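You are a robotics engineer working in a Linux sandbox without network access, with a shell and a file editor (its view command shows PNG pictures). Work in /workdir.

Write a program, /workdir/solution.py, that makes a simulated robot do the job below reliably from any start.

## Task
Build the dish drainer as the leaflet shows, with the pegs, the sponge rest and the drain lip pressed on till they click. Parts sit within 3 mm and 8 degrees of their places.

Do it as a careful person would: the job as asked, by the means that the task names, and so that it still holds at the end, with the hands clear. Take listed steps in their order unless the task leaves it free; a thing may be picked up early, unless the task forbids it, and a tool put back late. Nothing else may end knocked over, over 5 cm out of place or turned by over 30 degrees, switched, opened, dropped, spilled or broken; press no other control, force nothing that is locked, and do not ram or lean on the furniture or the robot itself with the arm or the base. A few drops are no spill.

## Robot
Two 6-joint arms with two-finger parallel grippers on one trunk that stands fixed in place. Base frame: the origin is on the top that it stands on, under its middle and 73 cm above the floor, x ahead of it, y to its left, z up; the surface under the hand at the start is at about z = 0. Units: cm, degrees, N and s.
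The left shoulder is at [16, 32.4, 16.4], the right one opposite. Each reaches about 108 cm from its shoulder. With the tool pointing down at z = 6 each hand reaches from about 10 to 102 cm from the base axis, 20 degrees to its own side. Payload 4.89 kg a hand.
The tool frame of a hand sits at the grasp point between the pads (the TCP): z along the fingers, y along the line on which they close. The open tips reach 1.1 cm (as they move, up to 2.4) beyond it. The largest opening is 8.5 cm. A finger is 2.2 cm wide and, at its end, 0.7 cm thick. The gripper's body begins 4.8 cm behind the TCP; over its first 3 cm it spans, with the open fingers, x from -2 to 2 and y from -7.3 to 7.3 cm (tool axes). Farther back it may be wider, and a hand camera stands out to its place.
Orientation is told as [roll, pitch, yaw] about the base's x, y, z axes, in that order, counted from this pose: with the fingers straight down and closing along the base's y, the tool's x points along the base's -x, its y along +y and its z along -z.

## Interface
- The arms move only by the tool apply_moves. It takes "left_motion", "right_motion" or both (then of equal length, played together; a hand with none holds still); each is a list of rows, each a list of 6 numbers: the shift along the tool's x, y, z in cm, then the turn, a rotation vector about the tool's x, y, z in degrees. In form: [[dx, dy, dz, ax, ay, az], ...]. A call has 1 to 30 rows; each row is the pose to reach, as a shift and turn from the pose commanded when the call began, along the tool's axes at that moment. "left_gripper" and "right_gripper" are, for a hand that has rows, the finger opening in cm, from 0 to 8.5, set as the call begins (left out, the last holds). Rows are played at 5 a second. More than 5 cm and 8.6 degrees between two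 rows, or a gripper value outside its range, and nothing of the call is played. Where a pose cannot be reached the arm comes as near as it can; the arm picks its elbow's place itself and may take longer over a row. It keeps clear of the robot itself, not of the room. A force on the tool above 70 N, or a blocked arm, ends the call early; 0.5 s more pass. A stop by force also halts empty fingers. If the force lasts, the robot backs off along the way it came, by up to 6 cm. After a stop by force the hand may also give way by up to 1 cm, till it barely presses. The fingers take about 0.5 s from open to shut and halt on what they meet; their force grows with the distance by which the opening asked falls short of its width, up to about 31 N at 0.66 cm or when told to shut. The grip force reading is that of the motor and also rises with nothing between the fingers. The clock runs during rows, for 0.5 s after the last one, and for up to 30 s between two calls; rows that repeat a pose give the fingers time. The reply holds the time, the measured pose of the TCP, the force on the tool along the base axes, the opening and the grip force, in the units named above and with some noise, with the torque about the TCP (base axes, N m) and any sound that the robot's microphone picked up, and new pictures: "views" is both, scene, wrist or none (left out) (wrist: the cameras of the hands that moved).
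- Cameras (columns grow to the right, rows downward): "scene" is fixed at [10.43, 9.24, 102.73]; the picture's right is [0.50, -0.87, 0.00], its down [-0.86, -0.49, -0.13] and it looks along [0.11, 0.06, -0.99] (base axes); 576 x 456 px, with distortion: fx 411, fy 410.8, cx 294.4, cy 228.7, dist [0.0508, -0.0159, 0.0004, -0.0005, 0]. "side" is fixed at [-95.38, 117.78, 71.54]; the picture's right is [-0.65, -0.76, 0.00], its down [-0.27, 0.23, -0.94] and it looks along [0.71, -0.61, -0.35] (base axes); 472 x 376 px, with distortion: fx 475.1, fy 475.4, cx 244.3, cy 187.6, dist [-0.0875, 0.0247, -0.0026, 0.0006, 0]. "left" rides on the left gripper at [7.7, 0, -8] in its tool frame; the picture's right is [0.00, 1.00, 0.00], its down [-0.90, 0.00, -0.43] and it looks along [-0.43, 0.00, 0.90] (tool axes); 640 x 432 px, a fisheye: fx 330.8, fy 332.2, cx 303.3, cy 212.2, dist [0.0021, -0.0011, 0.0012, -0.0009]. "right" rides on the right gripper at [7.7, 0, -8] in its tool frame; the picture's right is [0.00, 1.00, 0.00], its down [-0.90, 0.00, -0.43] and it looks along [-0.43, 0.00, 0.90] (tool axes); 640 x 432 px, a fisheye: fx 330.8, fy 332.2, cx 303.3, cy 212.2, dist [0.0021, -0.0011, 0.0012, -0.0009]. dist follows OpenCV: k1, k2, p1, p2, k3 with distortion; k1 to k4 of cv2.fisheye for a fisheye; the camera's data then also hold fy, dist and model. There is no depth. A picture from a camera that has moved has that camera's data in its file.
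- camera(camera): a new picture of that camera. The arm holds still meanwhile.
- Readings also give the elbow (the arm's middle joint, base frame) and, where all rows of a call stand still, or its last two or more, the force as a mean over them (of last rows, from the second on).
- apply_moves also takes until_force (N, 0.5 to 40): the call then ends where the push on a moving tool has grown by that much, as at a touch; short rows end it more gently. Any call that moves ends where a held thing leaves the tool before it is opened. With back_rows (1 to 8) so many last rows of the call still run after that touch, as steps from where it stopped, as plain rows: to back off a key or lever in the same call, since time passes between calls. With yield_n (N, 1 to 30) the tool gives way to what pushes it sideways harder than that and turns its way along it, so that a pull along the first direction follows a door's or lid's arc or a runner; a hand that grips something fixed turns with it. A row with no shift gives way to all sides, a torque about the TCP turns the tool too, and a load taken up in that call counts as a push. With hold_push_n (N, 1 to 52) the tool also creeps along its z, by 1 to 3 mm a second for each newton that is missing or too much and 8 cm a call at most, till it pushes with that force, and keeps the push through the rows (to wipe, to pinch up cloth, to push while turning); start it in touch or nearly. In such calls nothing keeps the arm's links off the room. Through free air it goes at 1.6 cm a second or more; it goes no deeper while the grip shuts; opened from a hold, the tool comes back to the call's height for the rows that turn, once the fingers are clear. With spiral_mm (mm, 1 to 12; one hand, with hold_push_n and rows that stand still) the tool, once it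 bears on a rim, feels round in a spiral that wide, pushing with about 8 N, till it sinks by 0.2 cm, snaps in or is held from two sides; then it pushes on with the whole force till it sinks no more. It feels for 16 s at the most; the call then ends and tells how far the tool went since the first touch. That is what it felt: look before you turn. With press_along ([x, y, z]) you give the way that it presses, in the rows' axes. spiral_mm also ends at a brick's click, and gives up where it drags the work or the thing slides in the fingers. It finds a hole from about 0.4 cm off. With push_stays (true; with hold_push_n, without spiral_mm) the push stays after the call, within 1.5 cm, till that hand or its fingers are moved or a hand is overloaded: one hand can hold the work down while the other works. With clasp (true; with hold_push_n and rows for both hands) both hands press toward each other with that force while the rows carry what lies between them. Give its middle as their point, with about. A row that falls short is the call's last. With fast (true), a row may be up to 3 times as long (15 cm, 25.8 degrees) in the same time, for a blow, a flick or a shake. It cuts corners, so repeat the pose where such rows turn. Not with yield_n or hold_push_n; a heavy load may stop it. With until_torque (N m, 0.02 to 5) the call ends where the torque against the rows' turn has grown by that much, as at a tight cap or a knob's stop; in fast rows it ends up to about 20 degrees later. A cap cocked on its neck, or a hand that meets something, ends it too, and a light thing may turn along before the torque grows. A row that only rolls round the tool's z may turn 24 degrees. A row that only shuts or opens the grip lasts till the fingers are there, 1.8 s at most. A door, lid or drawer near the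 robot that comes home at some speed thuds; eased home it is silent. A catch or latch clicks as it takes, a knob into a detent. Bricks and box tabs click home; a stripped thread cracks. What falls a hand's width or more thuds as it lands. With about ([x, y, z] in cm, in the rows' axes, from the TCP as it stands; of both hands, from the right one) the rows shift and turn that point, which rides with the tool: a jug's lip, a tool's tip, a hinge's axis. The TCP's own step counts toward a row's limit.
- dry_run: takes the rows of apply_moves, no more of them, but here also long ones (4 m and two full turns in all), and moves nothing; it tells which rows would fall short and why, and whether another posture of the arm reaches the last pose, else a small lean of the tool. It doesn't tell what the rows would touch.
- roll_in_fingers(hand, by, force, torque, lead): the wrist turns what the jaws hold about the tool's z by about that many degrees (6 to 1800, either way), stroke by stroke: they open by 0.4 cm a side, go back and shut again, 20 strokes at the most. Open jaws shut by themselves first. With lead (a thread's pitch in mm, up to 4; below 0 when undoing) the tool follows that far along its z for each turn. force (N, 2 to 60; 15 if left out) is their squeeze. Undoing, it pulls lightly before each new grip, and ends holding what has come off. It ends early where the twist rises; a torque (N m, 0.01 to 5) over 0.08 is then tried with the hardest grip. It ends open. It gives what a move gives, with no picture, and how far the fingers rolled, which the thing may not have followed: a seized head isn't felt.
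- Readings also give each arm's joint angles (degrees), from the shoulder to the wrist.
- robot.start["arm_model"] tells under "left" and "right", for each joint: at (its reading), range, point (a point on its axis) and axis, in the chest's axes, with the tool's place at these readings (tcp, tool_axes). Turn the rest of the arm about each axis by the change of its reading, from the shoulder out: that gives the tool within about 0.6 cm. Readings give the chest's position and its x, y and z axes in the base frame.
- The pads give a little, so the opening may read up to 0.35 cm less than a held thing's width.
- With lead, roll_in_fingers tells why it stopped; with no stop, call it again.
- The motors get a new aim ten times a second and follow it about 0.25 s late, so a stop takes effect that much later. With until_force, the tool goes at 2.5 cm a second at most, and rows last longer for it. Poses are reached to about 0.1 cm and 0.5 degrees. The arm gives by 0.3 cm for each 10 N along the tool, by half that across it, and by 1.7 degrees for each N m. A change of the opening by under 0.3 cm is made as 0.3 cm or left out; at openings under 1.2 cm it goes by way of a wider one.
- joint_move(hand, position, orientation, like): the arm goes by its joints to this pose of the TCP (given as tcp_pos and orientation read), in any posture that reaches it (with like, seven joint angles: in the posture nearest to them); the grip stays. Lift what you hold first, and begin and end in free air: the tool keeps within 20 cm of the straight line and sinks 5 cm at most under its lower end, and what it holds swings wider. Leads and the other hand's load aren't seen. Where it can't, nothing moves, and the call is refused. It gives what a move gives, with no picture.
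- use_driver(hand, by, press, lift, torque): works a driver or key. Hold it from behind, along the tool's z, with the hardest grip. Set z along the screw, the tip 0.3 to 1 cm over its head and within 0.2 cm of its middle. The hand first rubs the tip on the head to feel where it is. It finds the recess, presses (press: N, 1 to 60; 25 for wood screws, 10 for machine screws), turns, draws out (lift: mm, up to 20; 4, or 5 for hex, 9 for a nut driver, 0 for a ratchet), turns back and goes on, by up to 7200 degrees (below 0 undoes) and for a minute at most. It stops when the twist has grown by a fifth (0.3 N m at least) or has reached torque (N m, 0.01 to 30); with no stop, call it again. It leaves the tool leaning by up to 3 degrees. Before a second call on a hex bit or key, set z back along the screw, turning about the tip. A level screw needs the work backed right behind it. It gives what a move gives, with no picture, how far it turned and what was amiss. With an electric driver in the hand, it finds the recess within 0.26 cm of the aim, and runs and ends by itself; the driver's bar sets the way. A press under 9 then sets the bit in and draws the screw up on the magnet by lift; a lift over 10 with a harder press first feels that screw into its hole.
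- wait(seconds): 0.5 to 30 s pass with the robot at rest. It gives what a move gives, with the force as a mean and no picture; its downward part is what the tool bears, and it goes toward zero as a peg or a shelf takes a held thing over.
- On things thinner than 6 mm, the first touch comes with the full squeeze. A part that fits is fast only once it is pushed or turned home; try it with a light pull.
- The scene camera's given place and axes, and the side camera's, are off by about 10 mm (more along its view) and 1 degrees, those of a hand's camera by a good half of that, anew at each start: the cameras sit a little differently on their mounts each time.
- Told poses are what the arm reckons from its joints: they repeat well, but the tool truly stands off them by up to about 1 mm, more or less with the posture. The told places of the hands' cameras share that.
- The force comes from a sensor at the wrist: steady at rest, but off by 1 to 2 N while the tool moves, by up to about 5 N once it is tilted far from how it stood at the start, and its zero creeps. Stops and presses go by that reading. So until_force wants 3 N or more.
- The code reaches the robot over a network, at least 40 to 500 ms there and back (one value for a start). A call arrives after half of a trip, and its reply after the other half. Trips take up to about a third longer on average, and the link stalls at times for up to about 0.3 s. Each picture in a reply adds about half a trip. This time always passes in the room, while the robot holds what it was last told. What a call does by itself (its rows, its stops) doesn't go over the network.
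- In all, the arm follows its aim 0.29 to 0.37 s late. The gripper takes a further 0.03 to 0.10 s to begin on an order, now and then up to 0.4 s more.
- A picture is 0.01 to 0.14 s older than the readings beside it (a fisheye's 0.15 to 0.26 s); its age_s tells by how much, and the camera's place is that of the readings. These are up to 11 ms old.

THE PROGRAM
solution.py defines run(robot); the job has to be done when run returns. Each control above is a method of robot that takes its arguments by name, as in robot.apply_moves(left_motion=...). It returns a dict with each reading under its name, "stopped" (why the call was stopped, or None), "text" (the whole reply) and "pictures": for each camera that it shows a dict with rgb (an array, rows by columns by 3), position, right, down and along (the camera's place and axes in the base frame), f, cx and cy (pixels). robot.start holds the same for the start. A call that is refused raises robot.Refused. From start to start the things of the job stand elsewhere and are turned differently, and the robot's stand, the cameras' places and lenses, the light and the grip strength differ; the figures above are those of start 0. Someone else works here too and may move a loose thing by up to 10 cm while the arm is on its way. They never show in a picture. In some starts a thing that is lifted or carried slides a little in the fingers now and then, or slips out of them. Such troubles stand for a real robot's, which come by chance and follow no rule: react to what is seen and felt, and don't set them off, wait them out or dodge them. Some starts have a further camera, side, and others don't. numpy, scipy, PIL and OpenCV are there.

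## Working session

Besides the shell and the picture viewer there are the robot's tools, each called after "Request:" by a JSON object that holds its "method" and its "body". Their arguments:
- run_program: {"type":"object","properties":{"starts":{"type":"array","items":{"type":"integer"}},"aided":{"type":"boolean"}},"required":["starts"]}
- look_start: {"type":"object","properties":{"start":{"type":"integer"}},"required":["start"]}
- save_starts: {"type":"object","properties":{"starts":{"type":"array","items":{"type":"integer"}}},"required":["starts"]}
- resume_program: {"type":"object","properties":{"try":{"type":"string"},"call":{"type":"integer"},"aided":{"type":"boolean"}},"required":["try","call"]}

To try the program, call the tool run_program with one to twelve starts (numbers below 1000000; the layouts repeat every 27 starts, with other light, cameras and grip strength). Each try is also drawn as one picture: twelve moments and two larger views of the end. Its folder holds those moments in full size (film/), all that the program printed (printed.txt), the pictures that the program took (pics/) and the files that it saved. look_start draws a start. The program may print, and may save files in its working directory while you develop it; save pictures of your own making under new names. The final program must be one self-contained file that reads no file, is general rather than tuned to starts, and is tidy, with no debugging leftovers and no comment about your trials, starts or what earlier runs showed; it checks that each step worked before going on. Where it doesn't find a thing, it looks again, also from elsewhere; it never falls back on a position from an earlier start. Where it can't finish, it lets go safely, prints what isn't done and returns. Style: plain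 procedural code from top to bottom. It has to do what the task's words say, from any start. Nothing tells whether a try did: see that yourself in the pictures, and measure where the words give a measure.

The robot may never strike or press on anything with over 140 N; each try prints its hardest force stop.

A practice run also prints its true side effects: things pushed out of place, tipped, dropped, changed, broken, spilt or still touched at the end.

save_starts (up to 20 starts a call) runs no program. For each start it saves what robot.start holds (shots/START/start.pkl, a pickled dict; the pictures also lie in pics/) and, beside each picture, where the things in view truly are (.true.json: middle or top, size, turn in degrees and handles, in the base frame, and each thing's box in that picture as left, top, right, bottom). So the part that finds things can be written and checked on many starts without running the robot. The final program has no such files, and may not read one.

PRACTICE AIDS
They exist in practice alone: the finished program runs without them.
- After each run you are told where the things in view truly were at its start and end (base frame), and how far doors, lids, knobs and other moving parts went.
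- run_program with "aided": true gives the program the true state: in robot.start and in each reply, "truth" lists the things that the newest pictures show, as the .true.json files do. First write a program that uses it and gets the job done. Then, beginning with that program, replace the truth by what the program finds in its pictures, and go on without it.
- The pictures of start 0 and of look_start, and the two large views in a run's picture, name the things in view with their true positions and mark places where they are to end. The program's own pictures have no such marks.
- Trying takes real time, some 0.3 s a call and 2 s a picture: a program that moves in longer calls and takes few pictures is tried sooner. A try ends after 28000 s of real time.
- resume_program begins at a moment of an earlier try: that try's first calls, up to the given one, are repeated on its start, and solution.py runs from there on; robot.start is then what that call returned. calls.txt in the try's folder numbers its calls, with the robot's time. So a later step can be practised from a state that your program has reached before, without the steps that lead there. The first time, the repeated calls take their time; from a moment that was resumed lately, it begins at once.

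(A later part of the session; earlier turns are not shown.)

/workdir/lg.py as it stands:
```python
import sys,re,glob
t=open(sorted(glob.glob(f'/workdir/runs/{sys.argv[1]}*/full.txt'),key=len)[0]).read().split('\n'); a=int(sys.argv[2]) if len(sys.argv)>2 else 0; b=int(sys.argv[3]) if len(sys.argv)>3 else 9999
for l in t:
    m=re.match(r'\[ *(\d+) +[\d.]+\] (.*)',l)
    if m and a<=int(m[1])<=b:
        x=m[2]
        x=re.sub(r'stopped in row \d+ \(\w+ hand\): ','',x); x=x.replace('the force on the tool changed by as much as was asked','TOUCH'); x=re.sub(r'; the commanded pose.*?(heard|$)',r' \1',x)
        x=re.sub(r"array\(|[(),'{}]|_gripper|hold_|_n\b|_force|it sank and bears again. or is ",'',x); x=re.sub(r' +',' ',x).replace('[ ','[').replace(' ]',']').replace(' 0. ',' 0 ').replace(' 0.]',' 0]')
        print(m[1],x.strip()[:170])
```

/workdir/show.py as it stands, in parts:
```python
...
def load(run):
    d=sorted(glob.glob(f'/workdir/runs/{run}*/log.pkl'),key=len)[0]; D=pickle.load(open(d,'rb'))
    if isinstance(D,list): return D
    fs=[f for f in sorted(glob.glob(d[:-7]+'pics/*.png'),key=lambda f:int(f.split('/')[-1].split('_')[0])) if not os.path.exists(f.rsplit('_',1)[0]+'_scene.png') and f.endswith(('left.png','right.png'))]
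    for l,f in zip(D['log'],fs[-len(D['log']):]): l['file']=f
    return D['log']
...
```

```bash
cd /workdir && python lg.py 030_start6 205 345 | cut -c1-230 | grep -v "until_force': 3.5" | head -120
```

```text
205 locate pack True [31.77 26.84 0 -104.1 0] moved [-0.02 0.04 0.07] sup 0.58 239
207 l until: 6 p [22.88 27.26 10.07] F [-1.02 0.39 1.16] gap 2.09 |
208 locate pack True [31.77 26.85 0 -104.26 0] moved [-0.01 0 -0.15] sup 0.58 175
209 l left: 0.0 p [22.88 27.26 10.08] F [-1.24 0.5 1.35] gap 0.55 |
212 l left: 3.1 p [20.38 13.08 23.07] F [-0.2 1.0 -0.1] gap 3.07 | heard thud
212 TROUBLE hoop 3 in insert INJECTED drop at [20.87 16.93 17.72]
212 >> recover cpu 181
213 >> find_fallen cpu 181
220 locate base True [29.08 2.72 0 -12.72 0] moved [-0.03 0.04 -0.02] sup 0.88 160
220 sitting hoop 3 0.15 [0.01 0 -0. -0. -0.83 -0.02]
220 locate base True [29.06 2.74 0 -12.69 0] moved [-0.02 0.01 0.04] sup 0.92 174
220 sitting hoop 3 0.09 [-0.02 0 0. -0. 3.12 0.07]
220 locate base True [29.04 2.7 0 -12.73 0] moved [-0.01 -0.04 -0.04] sup 0.85 150
220 sitting hoop 3 0.14 [0.01 0 -0. -0. 0.28 -0.02]
228 locate pack True [31.78 26.81 0 -104.21 0] moved [0.04 0.01 0.04] sup 0.58 422
228 sitting hoop 3 0.14 [0.03 0 0. -0. -1.39 -0.]
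228 locate pack True [31.76 26.84 0 -104.1 0] moved [-0.03 -0.03 0.12] sup 0.55 397
228 sitting hoop 3 0.12 [0.01 -0. -0. 0 -1.04 -0.07]
228 locate pack True [31.74 26.86 0 -104.22 0] moved [-0.01 -0.02 -0.12] sup 0.62 397
228 sitting hoop 3 0.07 [-0.01 -0. 0 0. 0.59 0.03]
236 hunt hoop 3 [20.87 16.93 0] 0.67 [20.01 15.78 0.83 75.21 67.17] mid [22.67 18.9 2.56] true [[22.8 18.9 2.5] 69 [21.7 23.8 4.8] 0]
244 hunt hoop 3 [22.58 18.79 0] 0.72 [20.13 15.66 0.88 -106.65 67.91] mid [22.78 18.82 2.55] true [[22.8 18.9 2.5] 69 [21.7 23.8 4.8] 0]
244 ===== hoop 3 cpu 207
244 >> take_lying STEP cpu 207
246 pick hoop 3 right lean 0 w 0.6 cost 1.2
248 locate hoop 3 True [19.98 15.86 0.88 -107.97 67.91] moved [-0.06 -0.24 -0.5] sup 0.65 75
250 r until: 6 p [25.75 16.11 3.32] F [-0.16 0.65 0.3] gap 2.11 |
251 locate hoop 3 True [19.96 15.57 0.88 -106.46 67.91] moved [0.11 0.16 0.57] sup 0.52 64
252 r right: 0.0 p [25.76 16.1 3.34] F [-0.37 0.62 0.64] gap 0.55 |
253 >> hand_over cpu 209
253 TROUBLE hoop 3 in hand_over the hoop 3 cannot be passed to the left hand
253 >> recover cpu 209
256 find base 0.72 [29.09 2.7 0 -12.76 0]
256 >> put_back STEP cpu 211
258 r until: 4 p [45.31 -24.57 3.3] F [-0.3 1.2 1.3] gap 0.55 | TOUCH
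260 ===== hoop 3 cpu 211
260 >> take_lying STEP cpu 211
261 pick hoop 3 right lean 0 w 0.6 cost 0.9
263 locate hoop 3 False [39.45 -25.06 0.87 -106.46 67.91] moved [-0. 0 -0.] sup 0.16 84
263 TROUBLE hoop 3 in pick the hoop 3 is not where it was
263 >> recover cpu 212
264 >> find_fallen cpu 212
270 hunt hoop 3 [39.45 -25.06 0] 0.75 [42.81 -17.35 0.52 -82.41 77.75] mid [42.31 -13.03 1.47] true [[42.3 -13.0 1.3] 76]
276 hunt hoop 3 [42.33 -13.17 0] 0.75 [42.81 -17.31 0.22 94.34 74.93] mid [42.31 -13.04 1.38] true [[42.3 -13.0 1.3] 76]
276 ===== hoop 3 cpu 233
276 >> take_lying STEP cpu 233
277 pick hoop 3 right lean 0 w 0.6 cost 1.6
279 locate hoop 3 True [42.81 -17.33 0.22 94.48 74.93] moved [-0.01 -0. 0.04] sup 0.71 82
281 r until: 6 p [46.58 -13.0 2.87] F [-0.19 0.72 0.48] gap 2.09 |
282 locate hoop 3 True [42.8 -17.42 0.22 94.16 74.93] moved [-0.02 0.02 -0.08] sup 0.68 71
283 r right: 0.0 p [46.57 -13.01 2.87] F [-0.11 0.55 0.57] gap 0.6 |
284 >> hand_over cpu 234
290 study [-0.23 -0.01 0.24 -1.2 0.71 -0.21] true-mid [[-0.03 -0.16 -0.03] 18] tilt 17.8
293 study [-0.09 0.04 0.27 -0.84 1.06 -1.12] true-mid [[0.02 -0.11 0.21] 18] tilt 18.5
295 l left: 0.0 p [32.97 4.67 45.55] F [-1.84 -0.51 2.58] gap 0.55 |
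298 >> aim_anew cpu 235
298 >> show_held cpu 235
303 study [-0.12 0.04 -0.18 0.35 0.31 -0.35] true-mid [[0.04 -0.07 -0.06] 1] tilt 0.7
308 held [-0. 0.03 -0. 0.16 0 0.15] tip [0. -0. -0.] sup 0.64 56
308 TRUE-prior tool axes [-0. -0.03 0.02] tilt 1 prior tilt 0.3
308 locate base True [29.11 2.65 0 -12.74 0] moved [0.03 -0.05 0.02] sup 0.88 162
311 l until: 3.5 p [19.27 6.52 11.45] F [-0.7 0.2 0.9] gap 0.55 | TOUCH
313 l until: 3.5 p [19.13 5.75 11.61] F [-0.3 0.0 1.0] gap 0.55 | TOUCH
315 l until: 3.5 p [19.26 6.52 10.22] F [-0.4 0.6 1.8] gap 0.55 | TOUCH
316 locate base True [29.13 2.64 0 -12.78 0] moved [0.02 -0. -0.04] sup 0.86 159
317 l push: 10 p [19.36 6.51 10.18] F [-0.22 2.54 8.45] gap 0.55 |
319 sitting hoop 3 0.64 [0.02 -0. 0 0. -2.44 -0.1]
321 l left: 0.0 p [19.19 6.44 9.98] F [-0.71 0.24 1.06] gap 0.55 |
323 sitting hoop 3 0.54 [0.04 0 0. 0 0.1 0.14]
325 locate base True [29.12 2.65 0 -12.73 0] moved [-0. 0 0.05] sup 0.87 167
325 sitting hoop 3 0.54 [0.01 0 -0. -0. 0.42 0.27]
325 ===== hoop 4 cpu 237
326 pick hoop 4 left lean 0 w 0.6 cost 1.2
328 locate pack True [31.89 26.85 0 -103.56 0] moved [-0.03 0.15 0.66] sup 0.67 268
330 l until: 6 p [21.87 23.72 10.13] F [-0.83 0.31 1.28] gap 2.09 |
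331 locate pack True [31.88 26.88 0 -103.49 0] moved [-0.03 -0.02 0.06] sup 0.59 197
332 l left: 0.0 p [21.88 23.73 10.13] F [-0.99 0.34 1.39] gap 0.0 |
333 TROUBLE hoop 4 in pick the grip on the hoop 4 failed
333 >> recover cpu 239
336 find pack 0.56 [31.86 26.87 0 -103.24 0]
336 ===== hoop 4 cpu 244
337 pick hoop 4 left lean 0 w 0.6 cost 1.2
339 locate pack True [31.86 26.85 0 -103.46 0] moved [0.02 0 -0.23] sup 0.64 263
341 l until: 6 p [21.83 23.69 10.1] F [-0.96 0.52 1.17] gap 2.11 |
342 locate pack True [31.86 26.9 0 -103.45 0] moved [-0.05 -0.01 0.02] sup 0.61 199
343 l left: 0.0 p [21.82 23.68 10.1] F [-1.0 0.61 1.19] gap 0.0 |
344 TROUBLE hoop 4 in pick the grip on the hoop 4 failed
344 >> recover cpu 245
```

```bash
cd /workdir && python lg.py 030_start22 170 570 | grep -v "^[0-9]* locate\|sitting" | cut -c1-230 | head -70; echo; python lg.py 030_start4 140 185 | grep -v "^[0-9]* locate\|sitting"| cut -c1-230
```

```text
171 r until: 6 p [33.59 -15.53 11.19] F [-0.09 0.32 0.98] gap 1.93 |
173 r right: 0.0 p [33.59 -15.53 11.19] F [-0.23 0.34 1.22] gap 0.35 |
176 r right: 2.9 p [29.27 -9.22 24.79] F [0.1 0.1 0.6] gap 2.88 | heard thud
176 TROUBLE divider in insert INJECTED drop at [31.35 -12.4 19.]
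176 >> recover cpu 167
177 >> find_fallen cpu 167
189 hunt divider [31.35 -12.4 0] 0.38 [26.41 3.61 2.56 -64.16 92.6] mid [21.79 1.47 2.33] true []
195 hunt divider [21.88 1.51 0] 0.26 [36.07 12.92 1.58 124.28 88.63] mid [31.68 10.34 1.7] true []
201 hunt divider [30. -19. 0] 0.06 [29.93 -17.19 0.15 -76.19 89.9] mid [34.95 -16.26 0.16] true []
207 hunt divider [30. 0 0] 0.28 [33.54 11.99 1.91 -70.81 90.] mid [38.35 13.67 1.91] true []
213 hunt divider [49. -19. 0] 0.66 [61. -10.49 1.01 74.61 92.03] mid [55.96 -9.74 0.83] true []
219 hunt divider [56.06 -9.76 0] 0.35 [70.63 -28.23 1.5 -0.13 89.66] mid [70.6 -23.13 1.53] true []
226 hunt divider [11. -19. 0] 0.21 [14.24 -32.58 5.06 -118.33 84.41] mid [10.04 -29.73 5.55] true []
234 hunt divider [49. 0 0] 0.31 [35.98 12.6 1.88 125.26 94.65] mid [40.55 14.83 1.47] true []
242 hunt divider [40.46 14.79 0] 0.46 [34.43 10.47 2.95 119.31 94.27] mid [38.92 12.87 2.57] true []
248 hunt divider [38.83 12.82 0] 0.35 [32.36 8.99 2.24 -60.7 89.92] mid [36.8 11.48 2.25] true []
255 hunt divider [11. 0 0] 0.39 [-1.35 -1.82 0.47 87.1 21.29] mid [-0.13 -3.22 5.22] true []
264 hunt divider [-0.16 -3.19 0] 0.51 [-9.98 -13.4 0.81 -0.86 89.93] mid [-9.92 -8.3 0.81] true []
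276 hunt divider [30. -38. 0] 0.24 [17.74 -43.17 10.99 -174.41 158.44] mid [16.15 -42.17 6.25] true []
282 hunt divider [49. -38. 0] 0.17 [67.81 -42.62 4.41 -26.51 56.43] mid [65.12 -45.92 7.23] true []
290 hunt divider [30. 19. 0] 0.50 [18.08 11.33 2.12 -144.89 90.22] mid [15.61 15.8 2.1] true []
297 hunt divider [15.66 15.71 0] 0.22 [19.65 18.54 2.27 -39.12 91.43] mid [22.04 14.03 2.15] true []
307 hunt divider [11. -38. 0] 0.45 [9.95 -46.67 0.08 -66.27 88.94] mid [10.24 -41.58 0.17] true []
318 hunt divider [10.23 -41.68 0] 0.26 [-2.59 -23.71 5.1 -0.06 65.52] mid [-0.26 -27.73 7.21] true []
325 hunt divider [49. 19. 0] 0.65 [45.77 18.64 0.22 -78.27 89.17] mid [41.32 16.15 0.29] true []
331 hunt divider [41.41 16.2 0] 0.26 [45.71 18.45 0.91 -45.42 83.54] mid [41.25 16.04 1.48] true []
339 hunt divider [11. 19. 0] 0.47 [12.91 19.81 1.62 -86.5 86.9] mid [15.61 15.49 1.9] true []
346 hunt divider [15.55 15.57 0] 0.31 [1.1 4.77 2.5 36.39 89.94] mid [4.13 0.67 2.51] true []
353 hunt divider [30. -57. 0] 0.43 [25.85 -68.34 1.87 -91.07 90.27] mid [20.75 -68.27 1.85] true []
357 hunt divider [20.85 -68.27 0] 0.58 [14.07 -66.8 2.24 -90.14 89.29] mid [8.97 -66.75 2.3] true []
357 ===== divider cpu 503
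357 >> take_lying STEP cpu 503
357 TROUBLE divider in take_lying there is no way to take the divider
357 >> recover cpu 503
358 >> find_fallen cpu 503
364 hunt divider [11. -57. 0] 0.53 [18.55 -65.55 2.91 89.9 97.28] mid [23.59 -66.02 2.26] true []
372 hunt divider [30. -57. 0] 0.44 [16.75 -68.32 1.86 -89.89 89.81] mid [21.85 -68.29 1.88] true []
384 hunt divider [11. -38. 0] 0.43 [13.77 -40.91 0.08 -18.58 4.35] mid [13.62 -40.55 5.17] true []
390 hunt divider [13.63 -40.56 0] 0.19 [5.31 -21.32 6.38 41.19 110.46] mid [5.89 -26.06 4.6] true []
396 hunt divider [30. -38. 0] 0.04 [16.33 -48.41 2.92 -169.41 97.19] mid [15.14 -43.49 2.28] true []
402 hunt divider [49. -57. 0] 0.54 [51. -66.31 1.86 90.07 89.66] mid [56.1 -66.28 1.89] true []
406 hunt divider [56. -66.28 0] 0.66 [57.95 -66.33 2.09 -90.01 90.68] mid [52.85 -66.38 2.03] true []
406 ===== divider cpu 599
406 >> take_lying STEP cpu 599
406 TROUBLE divider in take_lying there is no way to take the divider
406 >> recover cpu 599
407 >> find_fallen cpu 599
411 hunt divider [57.95 -66.33 0] 0.58 [56.92 -66.45 2. 90.08 90.92] mid [62.02 -66.51 1.91] true []
415 hunt divider [61.92 -66.51 0] 0.48 [55.18 -67.07 1.57 88.96 90.69] mid [50.09 -67.06 1.5] true []
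419 hunt divider [50.19 -67.06 0] 0.53 [53.73 -66.25 1.8 -89.81 90.16] mid [58.83 -66.25 1.79] true []
419 ===== divider cpu 627
419 >> take_lying STEP cpu 627
419 TROUBLE divider in take_lying there is no way to take the divider
419 >> recover cpu 627
420 >> find_fallen cpu 627
424 hunt divider [53.73 -66.25 0] 0.43 [52.61 -67.3 1.36 89.68 90.37] mid [47.51 -67.32 1.33] true []
428 hunt divider [47.61 -67.32 0] 0.51 [52.78 -66.13 1.92 89.88 90.83] mid [47.69 -66.2 1.85] true []
432 hunt divider [47.79 -66.2 0] 0.52 [60.58 -65.74 2.27 -90.09 93.13] mid [55.5 -66.02 1.99] true []
432 ===== divider cpu 657
432 >> take_lying STEP cpu 657
432 TROUBLE divider in take_lying there is no way to take the divider
432 >> recover cpu 658
433 >> find_fallen cpu 658
437 hunt divider [60.58 -65.74 0] 0.52 [43.1 -66.4 1.98 90.03 88.54] mid [48.19 -66.29 2.11] true []
441 hunt divider [48.09 -66.29 0] 0.53 [58.97 -66.11 1.86 89.96 90.58] mid [53.87 -66.16 1.81] true []
445 hunt divider [53.97 -66.15 0] 0.47 [68.67 -66.84 1.53 90.24 90.23] mid [63.57 -66.89 1.51] true []
445 ===== divider cpu 694
445 >> take_lying STEP cpu 694
445 TROUBLE divider in take_lying there is no way to take the divider
445 >> recover cpu 695

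141 r right: 0.0 p [31.85 -36.1 11.22] F [-0.64 0.31 0.39] gap 0.37 |
144 r right: 2.9 p [20.47 -13.44 24.74] F [-0.6 0.1 -0.4] gap 2.89 | heard thud
144 TROUBLE divider in insert INJECTED drop at [22.38 -17.26 19.]
144 >> recover cpu 187
145 >> find_fallen cpu 187
157 hunt divider [22.38 -17.26 0] 0.91 [25.03 -20.53 0.22 16.33 90.41] mid [27.93 -16.33 0.19] true [[27.9 -16.4 0.2] 90]
163 hunt divider [27.87 -16.42 0] 0.85 [25.04 -20.54 0.41 100.66 91.33] mid [27.93 -16.34 0.29] true [[27.9 -16.4 0.2] 90]
163 ===== divider cpu 213
163 >> take_lying STEP cpu 213
163 TROUBLE divider in take_lying there is no way to take the divider
163 >> recover cpu 213
164 >> find_fallen cpu 213
176 hunt divider [25.04 -20.54 0] 0.93 [25.05 -20.54 0.26 102.18 90.73] mid [27.93 -16.34 0.2] true [[27.9 -16.4 0.2] 90]
182 hunt divider [27.88 -16.42 0] 0.85 [25.03 -20.55 0.29 -82.48 90.65] mid [27.92 -16.35 0.23] true [[27.9 -16.4 0.2] 90]
182 ===== divider cpu 238
182 >> take_lying STEP cpu 238
182 TROUBLE divider in take_lying there is no way to take the divider
182 >> recover cpu 239
183 >> find_fallen cpu 239
```

```bash
cd /workdir && python lg.py 030_start26 210 785 | cut -c1-200 | grep -v "until: 3.5\|locate base\|locate pack\|sitting\|push: 10" | head -120
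```

```text
211 l until: 6 p [31.11 24.52 10.24] F [-0.56 -0.46 -0.63] gap 2.08 |
213 l left: 0.0 p [31.12 24.55 10.15] F [-0.28 -0.32 0.27] gap 0.56 |
216 l left: 3.1 p [30.63 -15.11 26.16] F [0.2 -0.3 -1.5] gap 3.07 | heard thud
216 TROUBLE hoop 3 in insert INJECTED drop at [30.66 -11.17 20.72]
216 >> recover cpu 171
217 >> find_fallen cpu 171
230 hunt hoop 3 [30.66 -11.17 0] 0.53 [26.63 -5.37 6.39 -106.28 89.44] mid [30.9 -6.62 6.43] true [[33.2 -8.8 5.0] 0 [31.9 -12.0 5.0] 0 [30.9 -7.4 6.4] 0]
236 hunt hoop 3 [30.76 -6.58 0] 0.25 [36.01 -1.09 2.3 -39.37 89.09] mid [31.72 0.09 2.37] true []
242 hunt hoop 3 [30. -19. 0] 0.32 [45.48 -30.36 1.5 75.49 90.08] mid [41.18 -29.22 1.49] true []
248 hunt hoop 3 [41.32 -29.26 0] 0.30 [44.43 -38.46 1.4 -103.24 89.7] mid [40.12 -37.36 1.42] true []
254 hunt hoop 3 [30. 0 0] 0.22 [24.29 -6.37 4.49 166.89 90.99] mid [25.31 -2.04 4.41] true []
260 hunt hoop 3 [49. -19. 0] 0.34 [43.69 -14.42 4.59 158.74 90.66] mid [45.3 -10.27 4.54] true []
266 hunt hoop 3 [45.25 -10.41 0] 0.34 [47.24 -6.79 4.73 -20.29 92.39] mid [45.67 -10.95 4.54] true []
274 hunt hoop 3 [11. -19. 0] 0.22 [-3.87 -19.86 0.31 174.04 90.14] mid [-3.88 -15.41 0.3] true []
282 hunt hoop 3 [49. 0 0] 0.30 [50.69 -8.59 0.32 -32.63 90.07] mid [48.86 -12.64 0.31] true []
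288 hunt hoop 3 [11. 0 0] 0.29 [0.01 -2.28 8.65 139.28 117.16] mid [3.44 -0.29 6.62] true []
295 hunt hoop 3 [30. -38. 0] 0.32 [39.82 -41.75 0.26 -106.51 75.78] mid [40.87 -37.57 1.35] true []
301 hunt hoop 3 [40.84 -37.71 0] 0.25 [39.6 -41.62 0.26 -106. 74.48] mid [40.68 -37.47 1.45] true []
309 hunt hoop 3 [30. 19. 0] 0.31 [23.06 30.68 4.48 -1.01 89.98] mid [22.98 26.23 4.48] true []
315 hunt hoop 3 [22.98 26.38 0] 0.24 [22.42 32.39 4.55 -4.84 91.56] mid [22.07 27.96 4.42] true []
322 hunt hoop 3 [49. -38. 0] 0.35 [45.18 -38.68 1.38 -104. 89.93] mid [40.87 -37.58 1.38] true []
328 hunt hoop 3 [41.01 -37.62 0] 0.27 [36.96 -36.63 1.45 76.72 90.12] mid [41.29 -37.68 1.44] true []
337 hunt hoop 3 [11. -38. 0] 0.42 [-2.49 -32.44 11.13 179.76 145.96] mid [-4.4 -30.84 7.44] true []
346 hunt hoop 3 [-4.34 -30.9 0] 0.32 [0.32 -27.65 4.42 -0.65 91.25] mid [0.25 -32.1 4.32] true []
354 hunt hoop 3 [49. 19. 0] 0.18 [59.07 24.87 0.37 23.34 90.51] mid [58.96 20.42 0.33] true []
362 hunt hoop 3 [11. 19. 0] 0.29 [27.17 26.09 7.99 -179.98 152.26] mid [25.1 26.03 4.05] true []
369 hunt hoop 3 [30. -57. 0] 0.22 [17.79 -41.67 3.77 -34.5 89.44] mid [15.3 -45.35 3.81] true []
376 hunt hoop 3 [30. 38. 0] 0.37 [23.57 22.88 5.55 178.18 99.22] mid [23.61 27.27 4.84] true []
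382 hunt hoop 3 [23.61 27.12 0] 0.23 [21.38 25.65 8.72 177.21 168.45] mid [22.27 25.66 4.36] true []
389 hunt hoop 3 [49. -57. 0] 0.39 [69.08 -65.07 3.55 179.43 65.88] mid [67.33 -68.73 5.37] true []
393 hunt hoop 3 [67.38 -68.61 0] 0.39 [69.75 -74.71 3.81 -0.57 91.25] mid [69.86 -70.26 3.71] true []
401 hunt hoop 3 [30.66 -11.17 0] 0.43 [35.02 -7.74 6.44 -105.4 89.23] mid [30.72 -6.57 6.5] true [[33.2 -8.8 5.0] 0 [31.9 -12.0 5.0] 0 [30.9 -7.4 6.4] 0]
407 hunt hoop 3 [30.87 -6.61 0] 0.41 [27.3 -5.36 6.52 73.48 89.49] mid [31.56 -6.63 6.56] true [[33.2 -8.8 5.0] 0 [31.9 -12.0 5.0] 0 [30.9 -7.4 6.4] 0]
413 hunt hoop 3 [31.42 -6.59 0] 0.41 [27.25 -5.35 6.54 -106.29 90.38] mid [31.52 -6.59 6.51] true [[33.2 -8.8 5.0] 0 [31.9 -12.0 5.0] 0 [30.9 -7.4 6.4] 0]
420 hunt hoop 3 [30. -19. 0] 0.85 [30.88 -7.32 2.06 73.66 0.92] mid [30.86 -7.39 6.51] true [[33.2 -8.8 5.0] 0 [31.9 -12.0 5.0] 0 [30.9 -7.4 6.4] 0]
426 hunt hoop 3 [30.86 -7.39 0] 0.42 [35.05 -8.66 6.55 73.32 90.67] mid [30.79 -7.39 6.5] true [[33.2 -8.8 5.0] 0 [31.9 -12.0 5.0] 0 [30.9 -7.4 6.4] 0]
432 hunt hoop 3 [30.93 -7.43 0] 0.47 [35.08 -8.58 6.42 -106.19 89.44] mid [30.8 -7.33 6.46] true [[33.2 -8.8 5.0] 0 [31.9 -12.0 5.0] 0 [30.9 -7.4 6.4] 0]
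432 ===== hoop 3 cpu 500
432 >> take_lying STEP cpu 500
435 pick hoop 3 left lean 0 w 0.6 cost 1.3
437 locate hoop 3 True [34.89 -8.56 6.42 -106.73 89.44] moved [0.04 -0. -0.01] sup 0.45 74
439 l until: 6 p [31.14 -7.47 12.16] F [0.02 -0.61 -0.29] gap 2.08 |
440 locate hoop 3 True [34.9 -8.51 6.42 -106.33 89.44] moved [-0.05 -0. 0] sup 0.52 80
441 l left: 0.0 p [31.14 -7.47 12.18] F [-0.06 -0.46 -0.38] gap 0.59 |
442 >> hand_over cpu 501
448 study [-0.4 -0.01 0.18 -0.73 -3.3 -0.39] true-mid [[-0.26 -0.26 0.55] 38] tilt 55.4
451 study [0.12 -0. 0.86 -1.33 -4.33 -0.24] true-mid [[0.33 0.19 0.85] 38] tilt 56.4
453 r right: 0.0 p [39.36 -3.19 41.8] F [-1.41 1.79 -0.22] gap 0.56 |
456 >> aim_anew cpu 502
456 >> show_held cpu 502
461 study [-1.06 0.01 -0.12 -0.16 4.45 -0.15] true-mid [[0.1 -0.04 -0.06] 94] tilt 4.6
466 held [-0. -0.01 0 0.34 -0. -0.1] tip [-0. -0.06 0] sup 0.45 67
466 TRUE-prior tool axes [-0.26 -0.11 0.05] tilt 90 prior tilt 0.2 SLID
491 held [-0. -0.02 0 -1.65 0 -0.01] tip [0. 0.26 -0.] sup 0.55 61
491 TRUE-prior tool axes [-0.24 -0.11 -0.07] tilt 90 prior tilt 0.2 SLID
514 held [-0. 0.04 0 2.86 -0.01 -0.21] tip [-0. -0.44 -0.] sup 0.50 62
514 TRUE-prior tool axes [-0.15 -0.49 -0.06] tilt 90 prior tilt 0.2 SLID
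537 held [0. -0.03 0 4.5 0 0.05] tip [0. -0.78 -0.05] sup 0.39 52
537 TRUE-prior tool axes [-0.15 -0.53 -0.05] tilt 91 prior tilt 0.3 SLID
560 held [0. 0.02 0 -5.27 0 -0.] tip [0. 0.9 0.05] sup 0.37 72
560 TRUE-prior tool axes [-0.2 -0.27 -0.09] tilt 90 prior tilt 0.2 SLID
583 held [0. -0.03 0 -1.82 -0. 0.01] tip [-0. 0.27 -0.] sup 0.31 64
583 TRUE-prior tool axes [-0.17 -0.97 -0.07] tilt 90 prior tilt 0.2 SLID
605 TROUBLE hoop 3 in insert the hoop 3 does not go in
605 >> recover cpu 507
608 find base 0.71 [35.84 -6.05 0 68.99 0]
608 >> aim_anew cpu 509
608 >> show_held cpu 509
613 study [-1. -0.03 -0.2 -2.38 6.68 -0.3] true-mid [[-0.07 -1.24 0.07] 95] tilt 7.1
615 ===== hoop 3 cpu 510
618 held [0. -0.01 0 0.91 -0. -0.14] tip [0. -0.16 0] sup 0.31 64
618 TRUE-prior tool axes [-0.46 -1.25 -0.04] tilt 88 prior tilt 0.2 SLID
643 held [-0. -0.01 0 -0.39 0 -0.03] tip [0. 0.05 -0.] sup 0.29 63
643 TRUE-prior tool axes [-0.42 -1.32 0.01] tilt 89 prior tilt 0.3 SLID
667 held [-0. 0.01 -0. 1.55 -0. -0.08] tip [0. -0.24 0] sup 0.35 75
667 TRUE-prior tool axes [-0.29 -1.66 0.05] tilt 90 prior tilt 0.2 SLID
690 held [0. -0. 0 -0.07 0 -0.03] tip [0. 0.01 0] sup 0.35 78
690 TRUE-prior tool axes [-0.35 -1.56 0.2] tilt 90 prior tilt 0.2 SLID
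713 held [0. 0 0. 0.19 0 -0.05] tip [0. -0.03 0] sup 0.32 76
713 TRUE-prior tool axes [-0.29 -1.57 0.3] tilt 90 prior tilt 0.3 SLID
736 held [0. 0 0. 0.11 0 -0.01] tip [0. -0.02 -0.] sup 0.32 74
736 TRUE-prior tool axes [-0.28 -1.55 0.24] tilt 90 prior tilt 0.2 SLID
758 TROUBLE hoop 3 in insert the hoop 3 does not go in
758 >> recover cpu 515
761 find base 0.71 [35.84 -6. 0 69. 0]
761 >> put_back STEP cpu 517
764 held [-0. -0.02 0 -2.23 -0. 0.17] tip [-0. 0.33 -0.01] sup 0.25 63
764 TRUE-prior tool axes [-0.39 -2.65 -0.46] tilt 90 prior tilt 0.2 SLID
770 r push: 8 p [30.11 24.6 7.58] F [0.16 -0.55 1.3] gap 0.56 |
772 ===== hoop 3 cpu 518
774 pick hoop 3 left lean 0 w 0.6 cost 1.3
778 l until: 6 p [30.75 24.66 10.21] F [-0.23 -1.09 -0.95] gap 2.11 |
780 l left: 0.0 p [30.75 24.66 10.21] F [-0.44 -1.13 -0.79] gap 0.0 |
781 TROUBLE hoop 3 in pick the grip on the hoop 3 failed
781 >> recover cpu 520
784 find pack 0.50 [39.76 26.62 0 -89.12 0]
784 ===== hoop 3 cpu 526
785 pick hoop 3 left lean -10 w 0.6 cost 1.8
```

```bash
cd /workdir && cat t43.py t44.py; cat show.py | head -40; cat src/b_shapes.py
```

```text
"""collect the hunts of runs into hunts.pkl"""
from show import *
import re
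out=[]
for d in sorted(glob.glob('runs/'+sys.argv[1]+'*')):
    run=d.split('/')[-1]; txt=open(d+'/full.txt').read()
    H=re.findall(r'\[ *(\d+) +[\d.]+\]\s+hunt (\w+(?: \d)?) \[([^\]]*)\] ([\d.]+)',txt)
    if not H: continue
    L=load(run); last=0
    for call,name,spot,merit in H:
        call=int(call); spot=np.array(spot.split(),float); ls=[l for l in L if last<l['call']<=call and l['call']>call-12][-3:]; last=call
        if len(ls)<2 or ls[-1]['state']['things'][name]['pose'] is not None: continue
        k=kind_of(name); job=ls[-1]['state']
        known=[moved(place_of(job,n),(BULK[k][0][0]+BULK[k][0][1])/2) for n in located(job) if kind_of(n)==k]
        T=[t for l in ls for t in l['truth'] or [] if t['name'].endswith(k) and all(np.linalg.norm(t['centre']-p)>1.2 for p in known)]
        t=T[0] if T else None
        out.append(dict(run=run,call=call,name=name,spot=spot,merit=float(merit),ls=ls,true=t,pos=t is not None and np.abs(t['centre']-spot)[:2].max()<12))
    del L
pickle.dump(out,open('hunts_%s.pkl'%sys.argv[1],'wb'))
print(len(out),sum(o['pos'] for o in out),[(k,sum(o['pos'] for o in out if kind_of(o['name'])==k)) for k in FITS], sum(o['merit']>.3 and not o['pos'] for o in out))
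"""t44.py [pos|neg|all] [kind] [step]: replay hunts"""
from show import *
import multiprocessing as mp
H=pickle.load(open('hunts_029.pkl','rb'))
if os.environ.get('SET'): exec(os.environ['SET'])
def one(i):
    o=H[i]; job=copy.deepcopy(o['ls'][-1]['state']); k=kind_of(o['name'])
    m,p=hunt(job,o['name'],[mk(l) for l in o['ls']],o['spot'].copy()); t=o['true']
    mid=moved(p,(BULK[k][0][0]+BULK[k][0][1])/2)
    e=np.linalg.norm(t['centre']-mid) if t else 99; dt=abs(min(tilt_of(p),180-tilt_of(p))-min(t['tilt'],180-t['tilt'])) if t else 99
    return i,m,e,dt
import copy
if __name__=='__main__':
    mode=sys.argv[1]; kind=sys.argv[2] if len(sys.argv)>2 else ''; step=int(sys.argv[3]) if len(sys.argv)>3 else 1
    idx=[i for i,o in enumerate(H) if o['name'].startswith(kind.strip('*')) and (o['pos'] if mode=='pos' else not o['pos'] and o['merit']>.36)][::step]
    with mp.Pool(2) as P: R=P.map(one,idx,1)
    last=None
    for i,m,e,dt in R:
        o=H[i]; key=(o['run'],o['name'])
        if key!=last: print('\n',o['run'][9:],o['name'],end=': '); last=key
        print('%d>%d'%(100*o['merit'],100*m)+(' e%.1f/%d'%(e,dt) if e<6 else ' X'),end=' | ')
    print(); g=[r for r in R if r[2]<.35 and r[3]<4]; print('good',len(g),'of',len(R),'mean merit %.2f'%np.mean([r[1] for r in R]))
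import sys
from dev import *
def load(run):
    d=sorted(glob.glob(f'/workdir/runs/{run}*/log.pkl'),key=len)[0]; D=pickle.load(open(d,'rb'))
    if isinstance(D,list): return D
    fs=[f for f in sorted(glob.glob(d[:-7]+'pics/*.png'),key=lambda f:int(f.split('/')[-1].split('_')[0])) if not os.path.exists(f.rsplit('_',1)[0]+'_scene.png') and f.endswith(('left.png','right.png'))]
    for l,f in zip(D['log'],fs[-len(D['log']):]): l['file']=f
    return D['log']
def tool_of(last,h):
    T=frame(last[h+'_tcp_pos']); T[:3,:3]=Rotation.from_euler('xyz',last[h+'_orientation'],degrees=True).as_matrix(); return T@DOWN
NOMINAL=frame((7.7,0,-8)); NOMINAL[:3,:3]=unit(np.array([[0,1,0],[-.9023,0,-.4311],[-.4311,0,.9023]])).T
def mk(l,mount=None):
    pic=l['pic'] if 'rgb' in l['pic'] else dict(l['pic'],rgb=cv2.imread(l['file'])[...,::-1])
    v=make_view(pic,tool_of(l['last'],l['cam']),l.get('mount',NOMINAL) if mount is None else mount); v['hand']=l['cam']
    v['hidden']=[(v['tool'],gripper_solids(np.clip(l['last'][l['cam']+'_finger_gap'],0,8.5)))]; return v
def items(l,v):
    job=l['state']; out=[]
    for n,p in l.get('located',{}).items(): out.append((ensemble(job,n)[0],p))
    if l.get('held') is not None: out.append((SHAPES[kind_of(l['name'])],v['tool']@l['held']))
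    elif 'held0' in l: out.append((SHAPES[kind_of(l['name'])],v['tool']@l['held0']))
    return out
if __name__=='__main__':
    L=load(sys.argv[1])
    if len(sys.argv)==2:
        print('; '.join(f"{l['call']} {l['tag']}" for l in L)); sys.exit()
    calls=eval(sys.argv[2]); cols=int(sys.argv[3]); mode=sys.argv[4] if len(sys.argv)>4 else 'full'
    S=[l for l in L if l['call'] in calls]; ims=[]
    for l in S:
        v=mk(l); size=1200//cols
        if mode=='full': ims.append(draw(v,items(l,v),size=size,full=True))
        elif mode=='fit': ims.append(draw(v,items(l,v)[-1:],size=size,pad=35))
        else:
            x0,y0,x1,y1=eval(mode); ims.append(cv2.resize((255*(cv2.imread(l['file'])[y0:y1,x0:x1]/255.)**.7).astype(np.uint8),None,fx=size/(x1-x0),fy=size/(x1-x0),interpolation=cv2.INTER_CUBIC))
    mont(ims,'v/a.png',cols,1,[f"{l['call']} {l['tag']}" for l in S])


# ---------------------------------------------------------------- the kit
# Each part's frame has its origin under its middle, z up.

HOOP_HOLES = [(u, v) for u in (-13.8, -10.4, -7.0, -3.6) for v in (5.7, -2.7)]
PEG_HOLES = [(u, v) for u in (0.3, 5.8) for v in (4.5, -4.0)]
LOOSE = ("pack", "holder", "rest", "lip", "stand")
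# The parts that come standing in a block.
HOMES = {f"{kind} {number}": {"on": "pack", "pose": level(x, y, 0.4)}
         for kind, y in (("hoop", -9), ("peg", 0)) for number, x in enumerate((-5.4, -1.8, 1.8, 5.4), 1)}
HOMES["divider"] = {"on": "stand", "pose": level(0, 0, 0.4)}


def base_shape():
    holes = [ring(u, v, 2, 0.31, count=8) for u, v in HOOP_HOLES] + [ring(u, v, 2, 0.61) for u, v in PEG_HOLES]
    return shape(holes + [rim(0, 0, 2, 16, 9, step=1.0), rim(12.2, 4.8, 2.87, 2.88, 2.88, step=1.0)], [box(0, 0, 16, 9, 0, 2)])


def lip_shape():
    edges = [line((-2.3, y, z), (2.3, y, z)) for y, z in ((2.83, 0.85), (0.64, 0.85), (-2.83, 0.3), (2.83, 0), (-2.83, 0))]
    for side in (1, -1):
        edges += [line((side * x, -2.7, z), (side * x, 2.7, z)) for x, z in ((2.7, 1.58), (2.4, 1.58), (2.7, 0))]
        edges.append(ring(side * 1.7, 1.73, 0.85, 0.45, count=16))
    walls = [box(side * 2.55, 0, 0.15, 2.83, 0, 1.58) for side in (1, -1)]
    return shape(edges + [posts(2.7, 2.83, 0.1, 1.5)], walls + [box(0, 1.73, 2.7, 1.1, 0, 0.85), box(0, 0, 2.7, 2.83, 0, 0.3)])


def rest_shape():
    feet = [ring(0, y, 0, 0.6, count=14) for y in (2, -2)]
    return shape(feet + [rim(0, 0, 2.68, 2.78, 3.68, 0.75), rim(0, 0, 2.68, 2.55, 3.45, 0.6), rim(0, 0, 1.0, 2.78, 3.68, 0.75)],
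                 [box(0, 0, 2.78, 3.68, 1.0, 2.68)])


def holder_shape():
    return shape([rim(0, 0, 8.48, 2.77, 2.77), rim(0, 0, 8.48, 2.53, 2.53), rim(0, 0, 0, 2.77, 2.77), posts(2.77, 2.77, 0.2, 8.3)],
                 [box(0, 0, 2.77, 2.77, 0, 8.48)])


def divider_shape():
    corners = [(-2.42, 0), (-2.42, 8.05), (-1.2, 10), (1.2, 10), (2.42, 8.05), (2.42, 0), (-2.42, 0)]
    edges = [line((x, *a), (x, *b)) for x in (0.18, -0.18) for a, b in zip(corners, corners[1:])]
    return shape(edges, [box(0, 0, 0.18, 2.42, 0, 8.05), box(0, 0, 0.18, 1.8, 8, 9), box(0, 0, 0.18, 1.2, 8, 10)])


def hoop_shape():
    bend = [(0, 2.4 + 1.8 * np.cos(a), 6.8 + 1.8 * np.sin(a)) for a in np.linspace(0, np.pi / 2, 5)]
    half = np.array([(0, 4.2, 0)] + bend)
    wire = np.r_[half, half[::-1] * (1, -1, 1)]
    tips = [ring(0, y, 0, 0.28, 1, count=8) for y in (4.2, -4.2)]
    return shape([rod(a, b, 0.28, 0.5) for a, b in zip(wire, wire[1:])] + tips,
                 [box(0, 0, 0.22, 3, 8.38, 8.82)] + [box(0, y, 0.22, 0.22, 0, 7.4) for y in (4.2, -4.2)])


def peg_shape():
    return shape([rod((0, 0, 0.2), (0, 0, 10), 0.59, 0.5), rod((0, 0, 10.3), (0, 0, 11.4), 0.77, 0.2),
                  ring(0, 0, 10.2, 0.77, 1, 16), ring(0, 0, 11.52, 0.77, -1, 16), ring(0, 0, 0, 0.59, 1)],
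                 [box(0, 0, 0.62, 0.62, 10.2, 11.5)])


def joined(members):
    """One shape from (shape, offset) pairs."""
    return shape([model["edges"] + np.r_[offset, np.zeros(7)] for model, offset in members],
                 [solid + offset for model, offset in members for solid in model["solids"]])


def block_shape(y, half_x, half_y, height):
    return shape([rim(0, y, z, half_x, half_y, step=0.6) for z in (0, height)], [box(0, y, half_x, half_y, 0, height)])


def leaflet_shape():
    corners = [(-21, -9.65, 0), (21, -9.65, 0), (21, 5.5, 26.4), (-21, 5.5, 26.4), (-21, -9.65, 0)]
    return shape([line(a, b, step=1.0) for a, b in zip(corners, corners[1:])])


SHAPES = {"base": base_shape(), "lip": lip_shape(), "rest": rest_shape(), "holder": holder_shape(),
          "divider": divider_shape(), "hoop": hoop_shape(), "peg": peg_shape(), "leaflet": leaflet_shape(),
          "pack": block_shape(-6.4, 7.5, 8.35, 3.18), "stand": block_shape(0, 2.5, 3.2, 2.4)}

# Boxes that a hand has to keep out of.
BULK = {"base": [box(0, 0, 16, 9, 0, 2), box(12.2, 4.8, 3.2, 3.2, 2, 2.9)], "lip": [box(0, 0, 2.7, 2.85, 0, 1.6)],
        "rest": [box(0, 0, 2.8, 3.7, 0, 2.7)], "holder": [box(0, 0, 2.8, 2.8, 0, 8.5)],
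        "divider": [box(0, 0, 0.2, half, 0, top) for half, top in ((1.8, 10), (2.45, 9))], "peg": [box(0, 0, 0.7, 0.7, 0, 11.8)],
        "hoop": [box(0, 0, 0.3, half, 0, top) for half, top in ((2.9, 8.88), (3.6, 8.6), (4.1, 8.1), (4.5, 7.4))],
        "pack": SHAPES["pack"]["solids"], "stand": SHAPES["stand"]["solids"],
        "leaflet": [box(0, 0.76 * k + 0.15, 21, 9.5 - 0.76 * k, 0, 2.65 * k + 2.65) for k in range(10)]}


def fingertip(gap):
    """How far the finger tips reach beyond the TCP at this opening."""
    return np.sqrt(5.75 ** 2 - (gap / 2 - 0.55) ** 2) - 3.3


def gripper_solids(gap):
    tip, half = fingertip(gap), gap / 2
    solids = [box(0, 0, 3.8, 4.3, -17, -6.8)]
    for side in (1, -1):
        solids += [box(0, side * (half + 0.4), 1.15, 0.45, tip - 3.8, tip + 0.05),
                   box(0, side * (half + 0.8), 1.2, 0.8, tip - 3.8, tip - 1.7),
                   box(0, side * (half + 1.6), 2.0, 1.65, -9.4, tip - 3.7)]
    return solids
```

```bash
cd /workdir && cat src/c_fit.py; python - <<'EOF'
import pickle
for r in ('030_start22','030_start26'):
    D=pickle.load(open(f'runs/{r}/log.pkl','rb'))
    print([(e['call'],e['cam'],e['tag'][:22]) for e in D['log'] if (176<e['call']<196 if '22' in r else 216<e['call']<237)])
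EOF
```

```text
# ---------------------------------------------------------------- fitting shapes to pictures

ON_TABLE = (1, 1, 0, 0, 0, 10)


def best_of(found):
    """Of (merit, pose) pairs the one with the most merit."""
    return max(found, key=lambda item: item[0], default=(0, None))


def support(views, model, pose):
    """The share of the model's visible edge points that lie on an edge of the picture, and their number."""
    hits = []
    for view in views:
        matches = match_edges(view, model, pose, 2.5)
        hits.append((np.abs(misfit(view, matches, pose)) < 0.9) * np.minimum(1, 2 * matches[3]))
    hits = np.concatenate(hits)
    return hits.sum() / (len(hits) + 10), len(hits)


def refine(views, model, start, slack=ON_TABLE, reaches=(4, 2.5, 2), pivot=None):
    """Fit the pose; slack is how far it may be off, in cm and degrees in the pivot's frame (else upright, at the model)."""
    pivot = frame(start[:3, 3]) if pivot is None else pivot
    within = inverse(pivot) @ start

    def posed(x):
        return pivot @ frame(x[:3] * slack[:3], x[3:] * slack[3:]) @ within

    def residuals(x):
        pose = posed(x)
        errors = np.concatenate([misfit(v, m, pose) * m[3] for v, m in zip(views, matches)]) * 4 / reach
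        return np.r_[np.sign(errors) * np.sqrt(np.log1p(errors ** 2) * 20 / (len(errors) + 10)), x]

    x = np.zeros(6)
    for reach in reaches:
        matches = [match_edges(view, model, posed(x), reach) for view in views]
        x = least_squares(residuals, x, max_nfev=20).x
    return posed(x)


def edge_field(view, blur):
    """Direction and clearness of the edges at each pixel, as the cosine and sine of twice their angle."""
    image, cache = view["image"], view["cache"]
    if 0 not in cache:
        light = cv2.GaussianBlur(image.mean(2), (0, 0), 2)[..., None] + 25
        gx, gy = (cv2.Sobel(image, -1, *axis, scale=0.125) / light for axis in ((1, 0), (0, 1)))
        xx, yy, xy = (gx * gx).sum(2), (gy * gy).sum(2), (gx * gy).sum(2)
        cache[0] = np.dstack([xx - yy, 2 * xy]) / (xx + yy + 0.045 ** 2)[..., None]
    if blur not in cache:
        cache[blur] = cv2.GaussianBlur(cache[0], (0, 0), blur)
    return cache[blur]


def doubled(normals):
    """Unit normals in the form that edge_field uses."""
    x, y = np.moveaxis(normals, -1, 0)
    return np.stack([x * x - y * y, 2 * x * y], -1)


def blur_for(view, point, size):
    """About how many pixels something of this size covers there."""
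    return np.clip(round(size * view["focal"][0] / np.linalg.norm(view["camera"][:3, 3] - point)), 1, 8)


def search(view, model, guess, radius, turns, step, keep=4):
    """Slide and turn the model about the guess; the best places, fitted, as (support, pose)."""
    span = np.arange(-radius, radius + step / 2, step)
    shifts = np.stack(np.meshgrid(span, span), -1).reshape(-1, 2).astype(np.float32)
    blur = min(blur_for(view, guess[:3, 3], step / 2), 4)
    field, found = edge_field(view, blur), []
    for turn in turns:
        pose = frame(guess[:3, 3], Z * turn) @ frame(-guess[:3, 3]) @ guess
        points, pixels, normals, _ = outline(view, model, pose)
        if len(points) < 20:
            continue
        every = slice(None, None, 1 + len(points) // 220)
        points, pixels = moved(pose, points[every]), pixels[every]
        rates = np.array([project(view, points + axis) - project(view, points - axis) for axis in (X, Y)], np.float32) / 2
        values = sample(field, pixels.astype(np.float32) + np.tensordot(shifts, rates, 1))
        scores = values.reshape(len(shifts), -1) @ doubled(normals[every]).ravel() / (len(points) + 30)
        found.append((scores.max(), frame((*shifts[scores.argmax()], 0)) @ pose))
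    chosen, apart = [], np.repeat([2.5 * step, 20 * step], 3)
    for _, pose in sorted(found, key=lambda item: -item[0]):
        if len(chosen) < keep and all(np.abs(as_row(inverse(other) @ pose) / apart).max() > 1 for other in chosen):
            chosen.append(pose)
    fitted = [refine([view], model, pose, reaches=(2 + 1.5 * blur, 3, 2)) for pose in chosen]
    return sorted(((support([view], model, pose)[0], pose) for pose in fitted), key=lambda item: -item[0])


def likeness(view, model, near, poses, fineness):
    """How well each of many poses, all close to the near one, lies along the picture's edges, to within so many cm."""
    points, _, _, index = outline(view, model, near)
    if len(points) < 5:
        return np.zeros(len(poses))
    every = slice(None, None, 1 + len(points) // 70)
    pixels, ahead = (project(view, carried_along(poses, points[every] + step * model["edges"][index[every], 3:6])) for step in (0, 0.05))
    values = sample(edge_field(view, blur_for(view, moved(near, model["middle"]), fineness)), pixels)
    return -(values * doubled(unit(ahead - pixels))).sum((1, 2)) / (pixels.shape[1] + 10)


def settle(views, model, pose, slack=(0.4, 0.4, 0.4, 6, 6, 6), pivot=None, burden=lambda poses: 0):
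    """Shake a pose by its slack about the pivot (else its middle), less and less, and keep what fits best for its burden."""
    def centre():
        return pose @ frame(model["middle"]) if pivot is None else pivot

    for share in (1, 0.7, 0.5, 0.35, 0.2, 0.12):
        shakes, rows = np.tile(np.eye(4), (800, 1, 1)), RANDOM.normal(0, share, (799, 6)) * slack
        shakes[1:, :3, :3], shakes[1:, :3, 3] = Rotation.from_rotvec(rows[:, 3:], degrees=True).as_matrix(), rows[:, :3]
        poses = centre() @ shakes @ inverse(centre()) @ pose
        fits = np.mean([likeness(view, model, pose, poses, 0.7 * slack[0] * share) for view in views], 0)
        pose = poses[(fits - burden(poses)).argmax()]
    return refine(views, model, pose, np.multiply(slack, 0.6), (3, 2.5, 2), centre())


def calibrate(views, mount, base):
    """Fit a hand camera's mount and the base's pose together to several views of the base."""
    def residuals(x):
        for view in views:
            view["camera"] = view["tool"] @ mount @ frame(x[:3], x[3:6])
        pose = base @ level(x[6], x[7], 0, x[8])
        return np.concatenate([misfit(v, m, pose) * m[3] for v, m in zip(views, matches)] + [0.3 * x[:6]])

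    x = np.zeros(9)
    poses = [view["base"] for view in views]
    for reach in (3, 3, 2, 2):
        matches = [match_edges(view, SHAPES["base"], pose, reach) for view, pose in zip(views, poses)]
        x = least_squares(residuals, x, loss="soft_l1" if reach > 2 else "cauchy", f_scale=0.5).x
        residuals(x)
        poses = [base @ level(x[6], x[7], 0, x[8])] * len(views)
    return mount @ frame(x[:3], x[3:6]), poses[0]


# ---------------------------------------------------------------- colours

def tints(view):
    """Red and blue against green at each pixel, on a log scale, counted from those of the table top around it."""
    if "tints" not in view["cache"]:
        logs = np.log(cv2.GaussianBlur(view["image"], (0, 0), 0.8) + 6)
        tint = logs[..., [0, 2]] - logs[..., [1]]
        wood = (tint[..., 0] > 0.03) & (tint[..., 1] < -0.15) & (logs[..., 1] > 3.5)
        tint -= np.median(tint[wood], axis=0) if wood.sum() > 500 else (0.2, -0.33)
        wood &= (tint[..., 0] < 0.14) & (tint[..., 1] - tint[..., 0] < 0.12)
        nearby = cv2.GaussianBlur(np.dstack([tint * wood[..., None], wood]), (0, 0), 20)
        view["cache"]["tints"] = tint - nearby[..., :2] / (nearby[..., 2:] + 0.03)
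    return view["cache"]["tints"]


def coloured(view, colour):
    red, blue = np.moveaxis(tints(view), -1, 0)
    lit = view["image"].max(2) > 40
    return lit & {"orange": (red > 0.16) & (blue < 0.1),
                  "teal": (red < -0.33) & (red + blue < 0.02) & (red + 0.6 * blue < -0.2),
                  "pale": (red > -0.36) & (red < 0) & (blue - red > 0.16)}[colour]


def colour_shares(view, colour, patches):
    """How much of that colour lies inside the outlines of these point sets, and how much just around them."""
    inside = np.zeros(view["image"].shape[:2], np.uint8)
    for points in patches:
        pixels = project(view, points)
        if in_picture(view, pixels).mean() > 0.2:
            cv2.fillConvexPoly(inside, cv2.convexHull(pixels.round().astype(np.int32)), 1)
    width = 2 * int(2 + np.sqrt(inside.sum() / len(patches)) / 8) + 1
    around = (cv2.dilate(inside, np.ones((width, width))) > inside)
    mask, lit = coloured(view, colour), view["image"].max(2) > 40
    return mask[inside > 0].sum() / (lit[inside > 0].sum() + 20), mask[around].sum() / (lit[around].sum() + 1)


def seeds(view, colour, height, size):
    """Places at this height where a patch of about this size has that colour, clearest first."""
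    step = min(size / 4, 1.0)
    grid = np.stack(np.meshgrid(np.arange(-8, 72, step), np.arange(-90, 90, step), [height], indexing="ij"), -1)[:, :, 0]
    mask = sample(coloured(view, colour).astype(np.float32), project(view, grid)) * unhidden(view, grid)
    share = cv2.GaussianBlur(mask, (0, 0), size / step / 3) - cv2.GaussianBlur(mask, (0, 0), size / step * 0.8)
    found = []
    while share.max() > 0.1 and len(found) < 30:
        found.append(grid[np.unravel_index(share.argmax(), share.shape)])
        share[np.linalg.norm(grid - found[-1], axis=-1) < size] = 0
    return found
[(179, 'right', 'find_fallen/look_from '), (181, 'right', 'find_fallen/look_from '), (183, 'right', 'find_fallen/look_from '), (185, 'right', 'find_fallen/look_from '), (187, 'right', 'find_fallen/look_from '), (189, 'right', 'find_fallen/look_from '), (191, 'right', 'find_fallen/look_from '), (193, 'right', 'find_fallen/look_from '), (195, 'right', 'find_fallen/look_from ')]
[(220, 'right', 'find_fallen/look_from '), (222, 'right', 'find_fallen/look_from '), (224, 'right', 'find_fallen/look_from '), (226, 'right', 'find_fallen/look_from '), (228, 'right', 'find_fallen/look_from '), (230, 'right', 'find_fallen/look_from '), (232, 'right', 'find_fallen/look_from '), (234, 'right', 'find_fallen/look_from '), (236, 'right', 'find_fallen/look_from ')]
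```

```bash
cd /workdir && python t43.py 030 && cat t41.py && python t41.py 030_start22 "[185,187,189]" "(32.5,-13.9,5)" 80 && cp v/a.png v/b.png && python t41.py 030_start26 "[226,228,230]" "(30.9,-7.4,5)" 90 && python -c "
import cv2,numpy as np
a,b=cv2.imread('v/b.png'),cv2.imread('v/a.png'); print(a.shape,b.shape); cv2.imwrite('v/a.png',np.vstack([a,b]))"
```

```text
152 72 [('lip', np.int64(10)), ('rest', np.int64(6)), ('holder', np.int64(10)), ('divider', np.int64(28)), ('hoop', np.int64(18)), ('peg', 0)] 57
"""t41.py RUN calls  -> crop around a 3D point"""
from show import *
L=load(sys.argv[1]); calls=eval(sys.argv[2]); pt=np.array(eval(sys.argv[3]),float); half=float(sys.argv[4]) if len(sys.argv)>4 else 9
ims=[];tags=[]
for l in L:
    if l['call'] in calls:
        v=mk(l); c=project(v,pt); r=int(half*v['focal'][0]/np.linalg.norm(v['camera'][:3,3]-pt)); im=cv2.copyMakeBorder(v['image'][...,::-1].astype(np.uint8),400,400,400,400,cv2.BORDER_CONSTANT)
        x,y=np.clip(c,-200,800).astype(int)+400; ims.append(cv2.resize((255*(im[y-r:y+r,x-r:x+r]/255.)**.75).astype(np.uint8),(300,300),interpolation=cv2.INTER_CUBIC)); tags.append(str(l['call']))
mont(ims,sys.argv[5] if len(sys.argv)>5 else 'v/a.png',4,1,tags)
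(300, 1200, 3) (300, 1200, 3)
```

```bash
cd /workdir && python t41.py 030_start22 "[185,187,189,207]" "(32.5,-13.9,5)" 10 v/b.png && python t41.py 030_start26 "[226,228,230,420]" "(30.9,-7.4,5)" 10 && python -c "
import cv2,numpy as np
a,b=cv2.imread('v/b.png'),cv2.imread('v/a.png'); print(a.shape,b.shape); cv2.imwrite('v/a.png',np.vstack([a,b]))"
```

```text
(300, 1200, 3) (300, 1200, 3)
```

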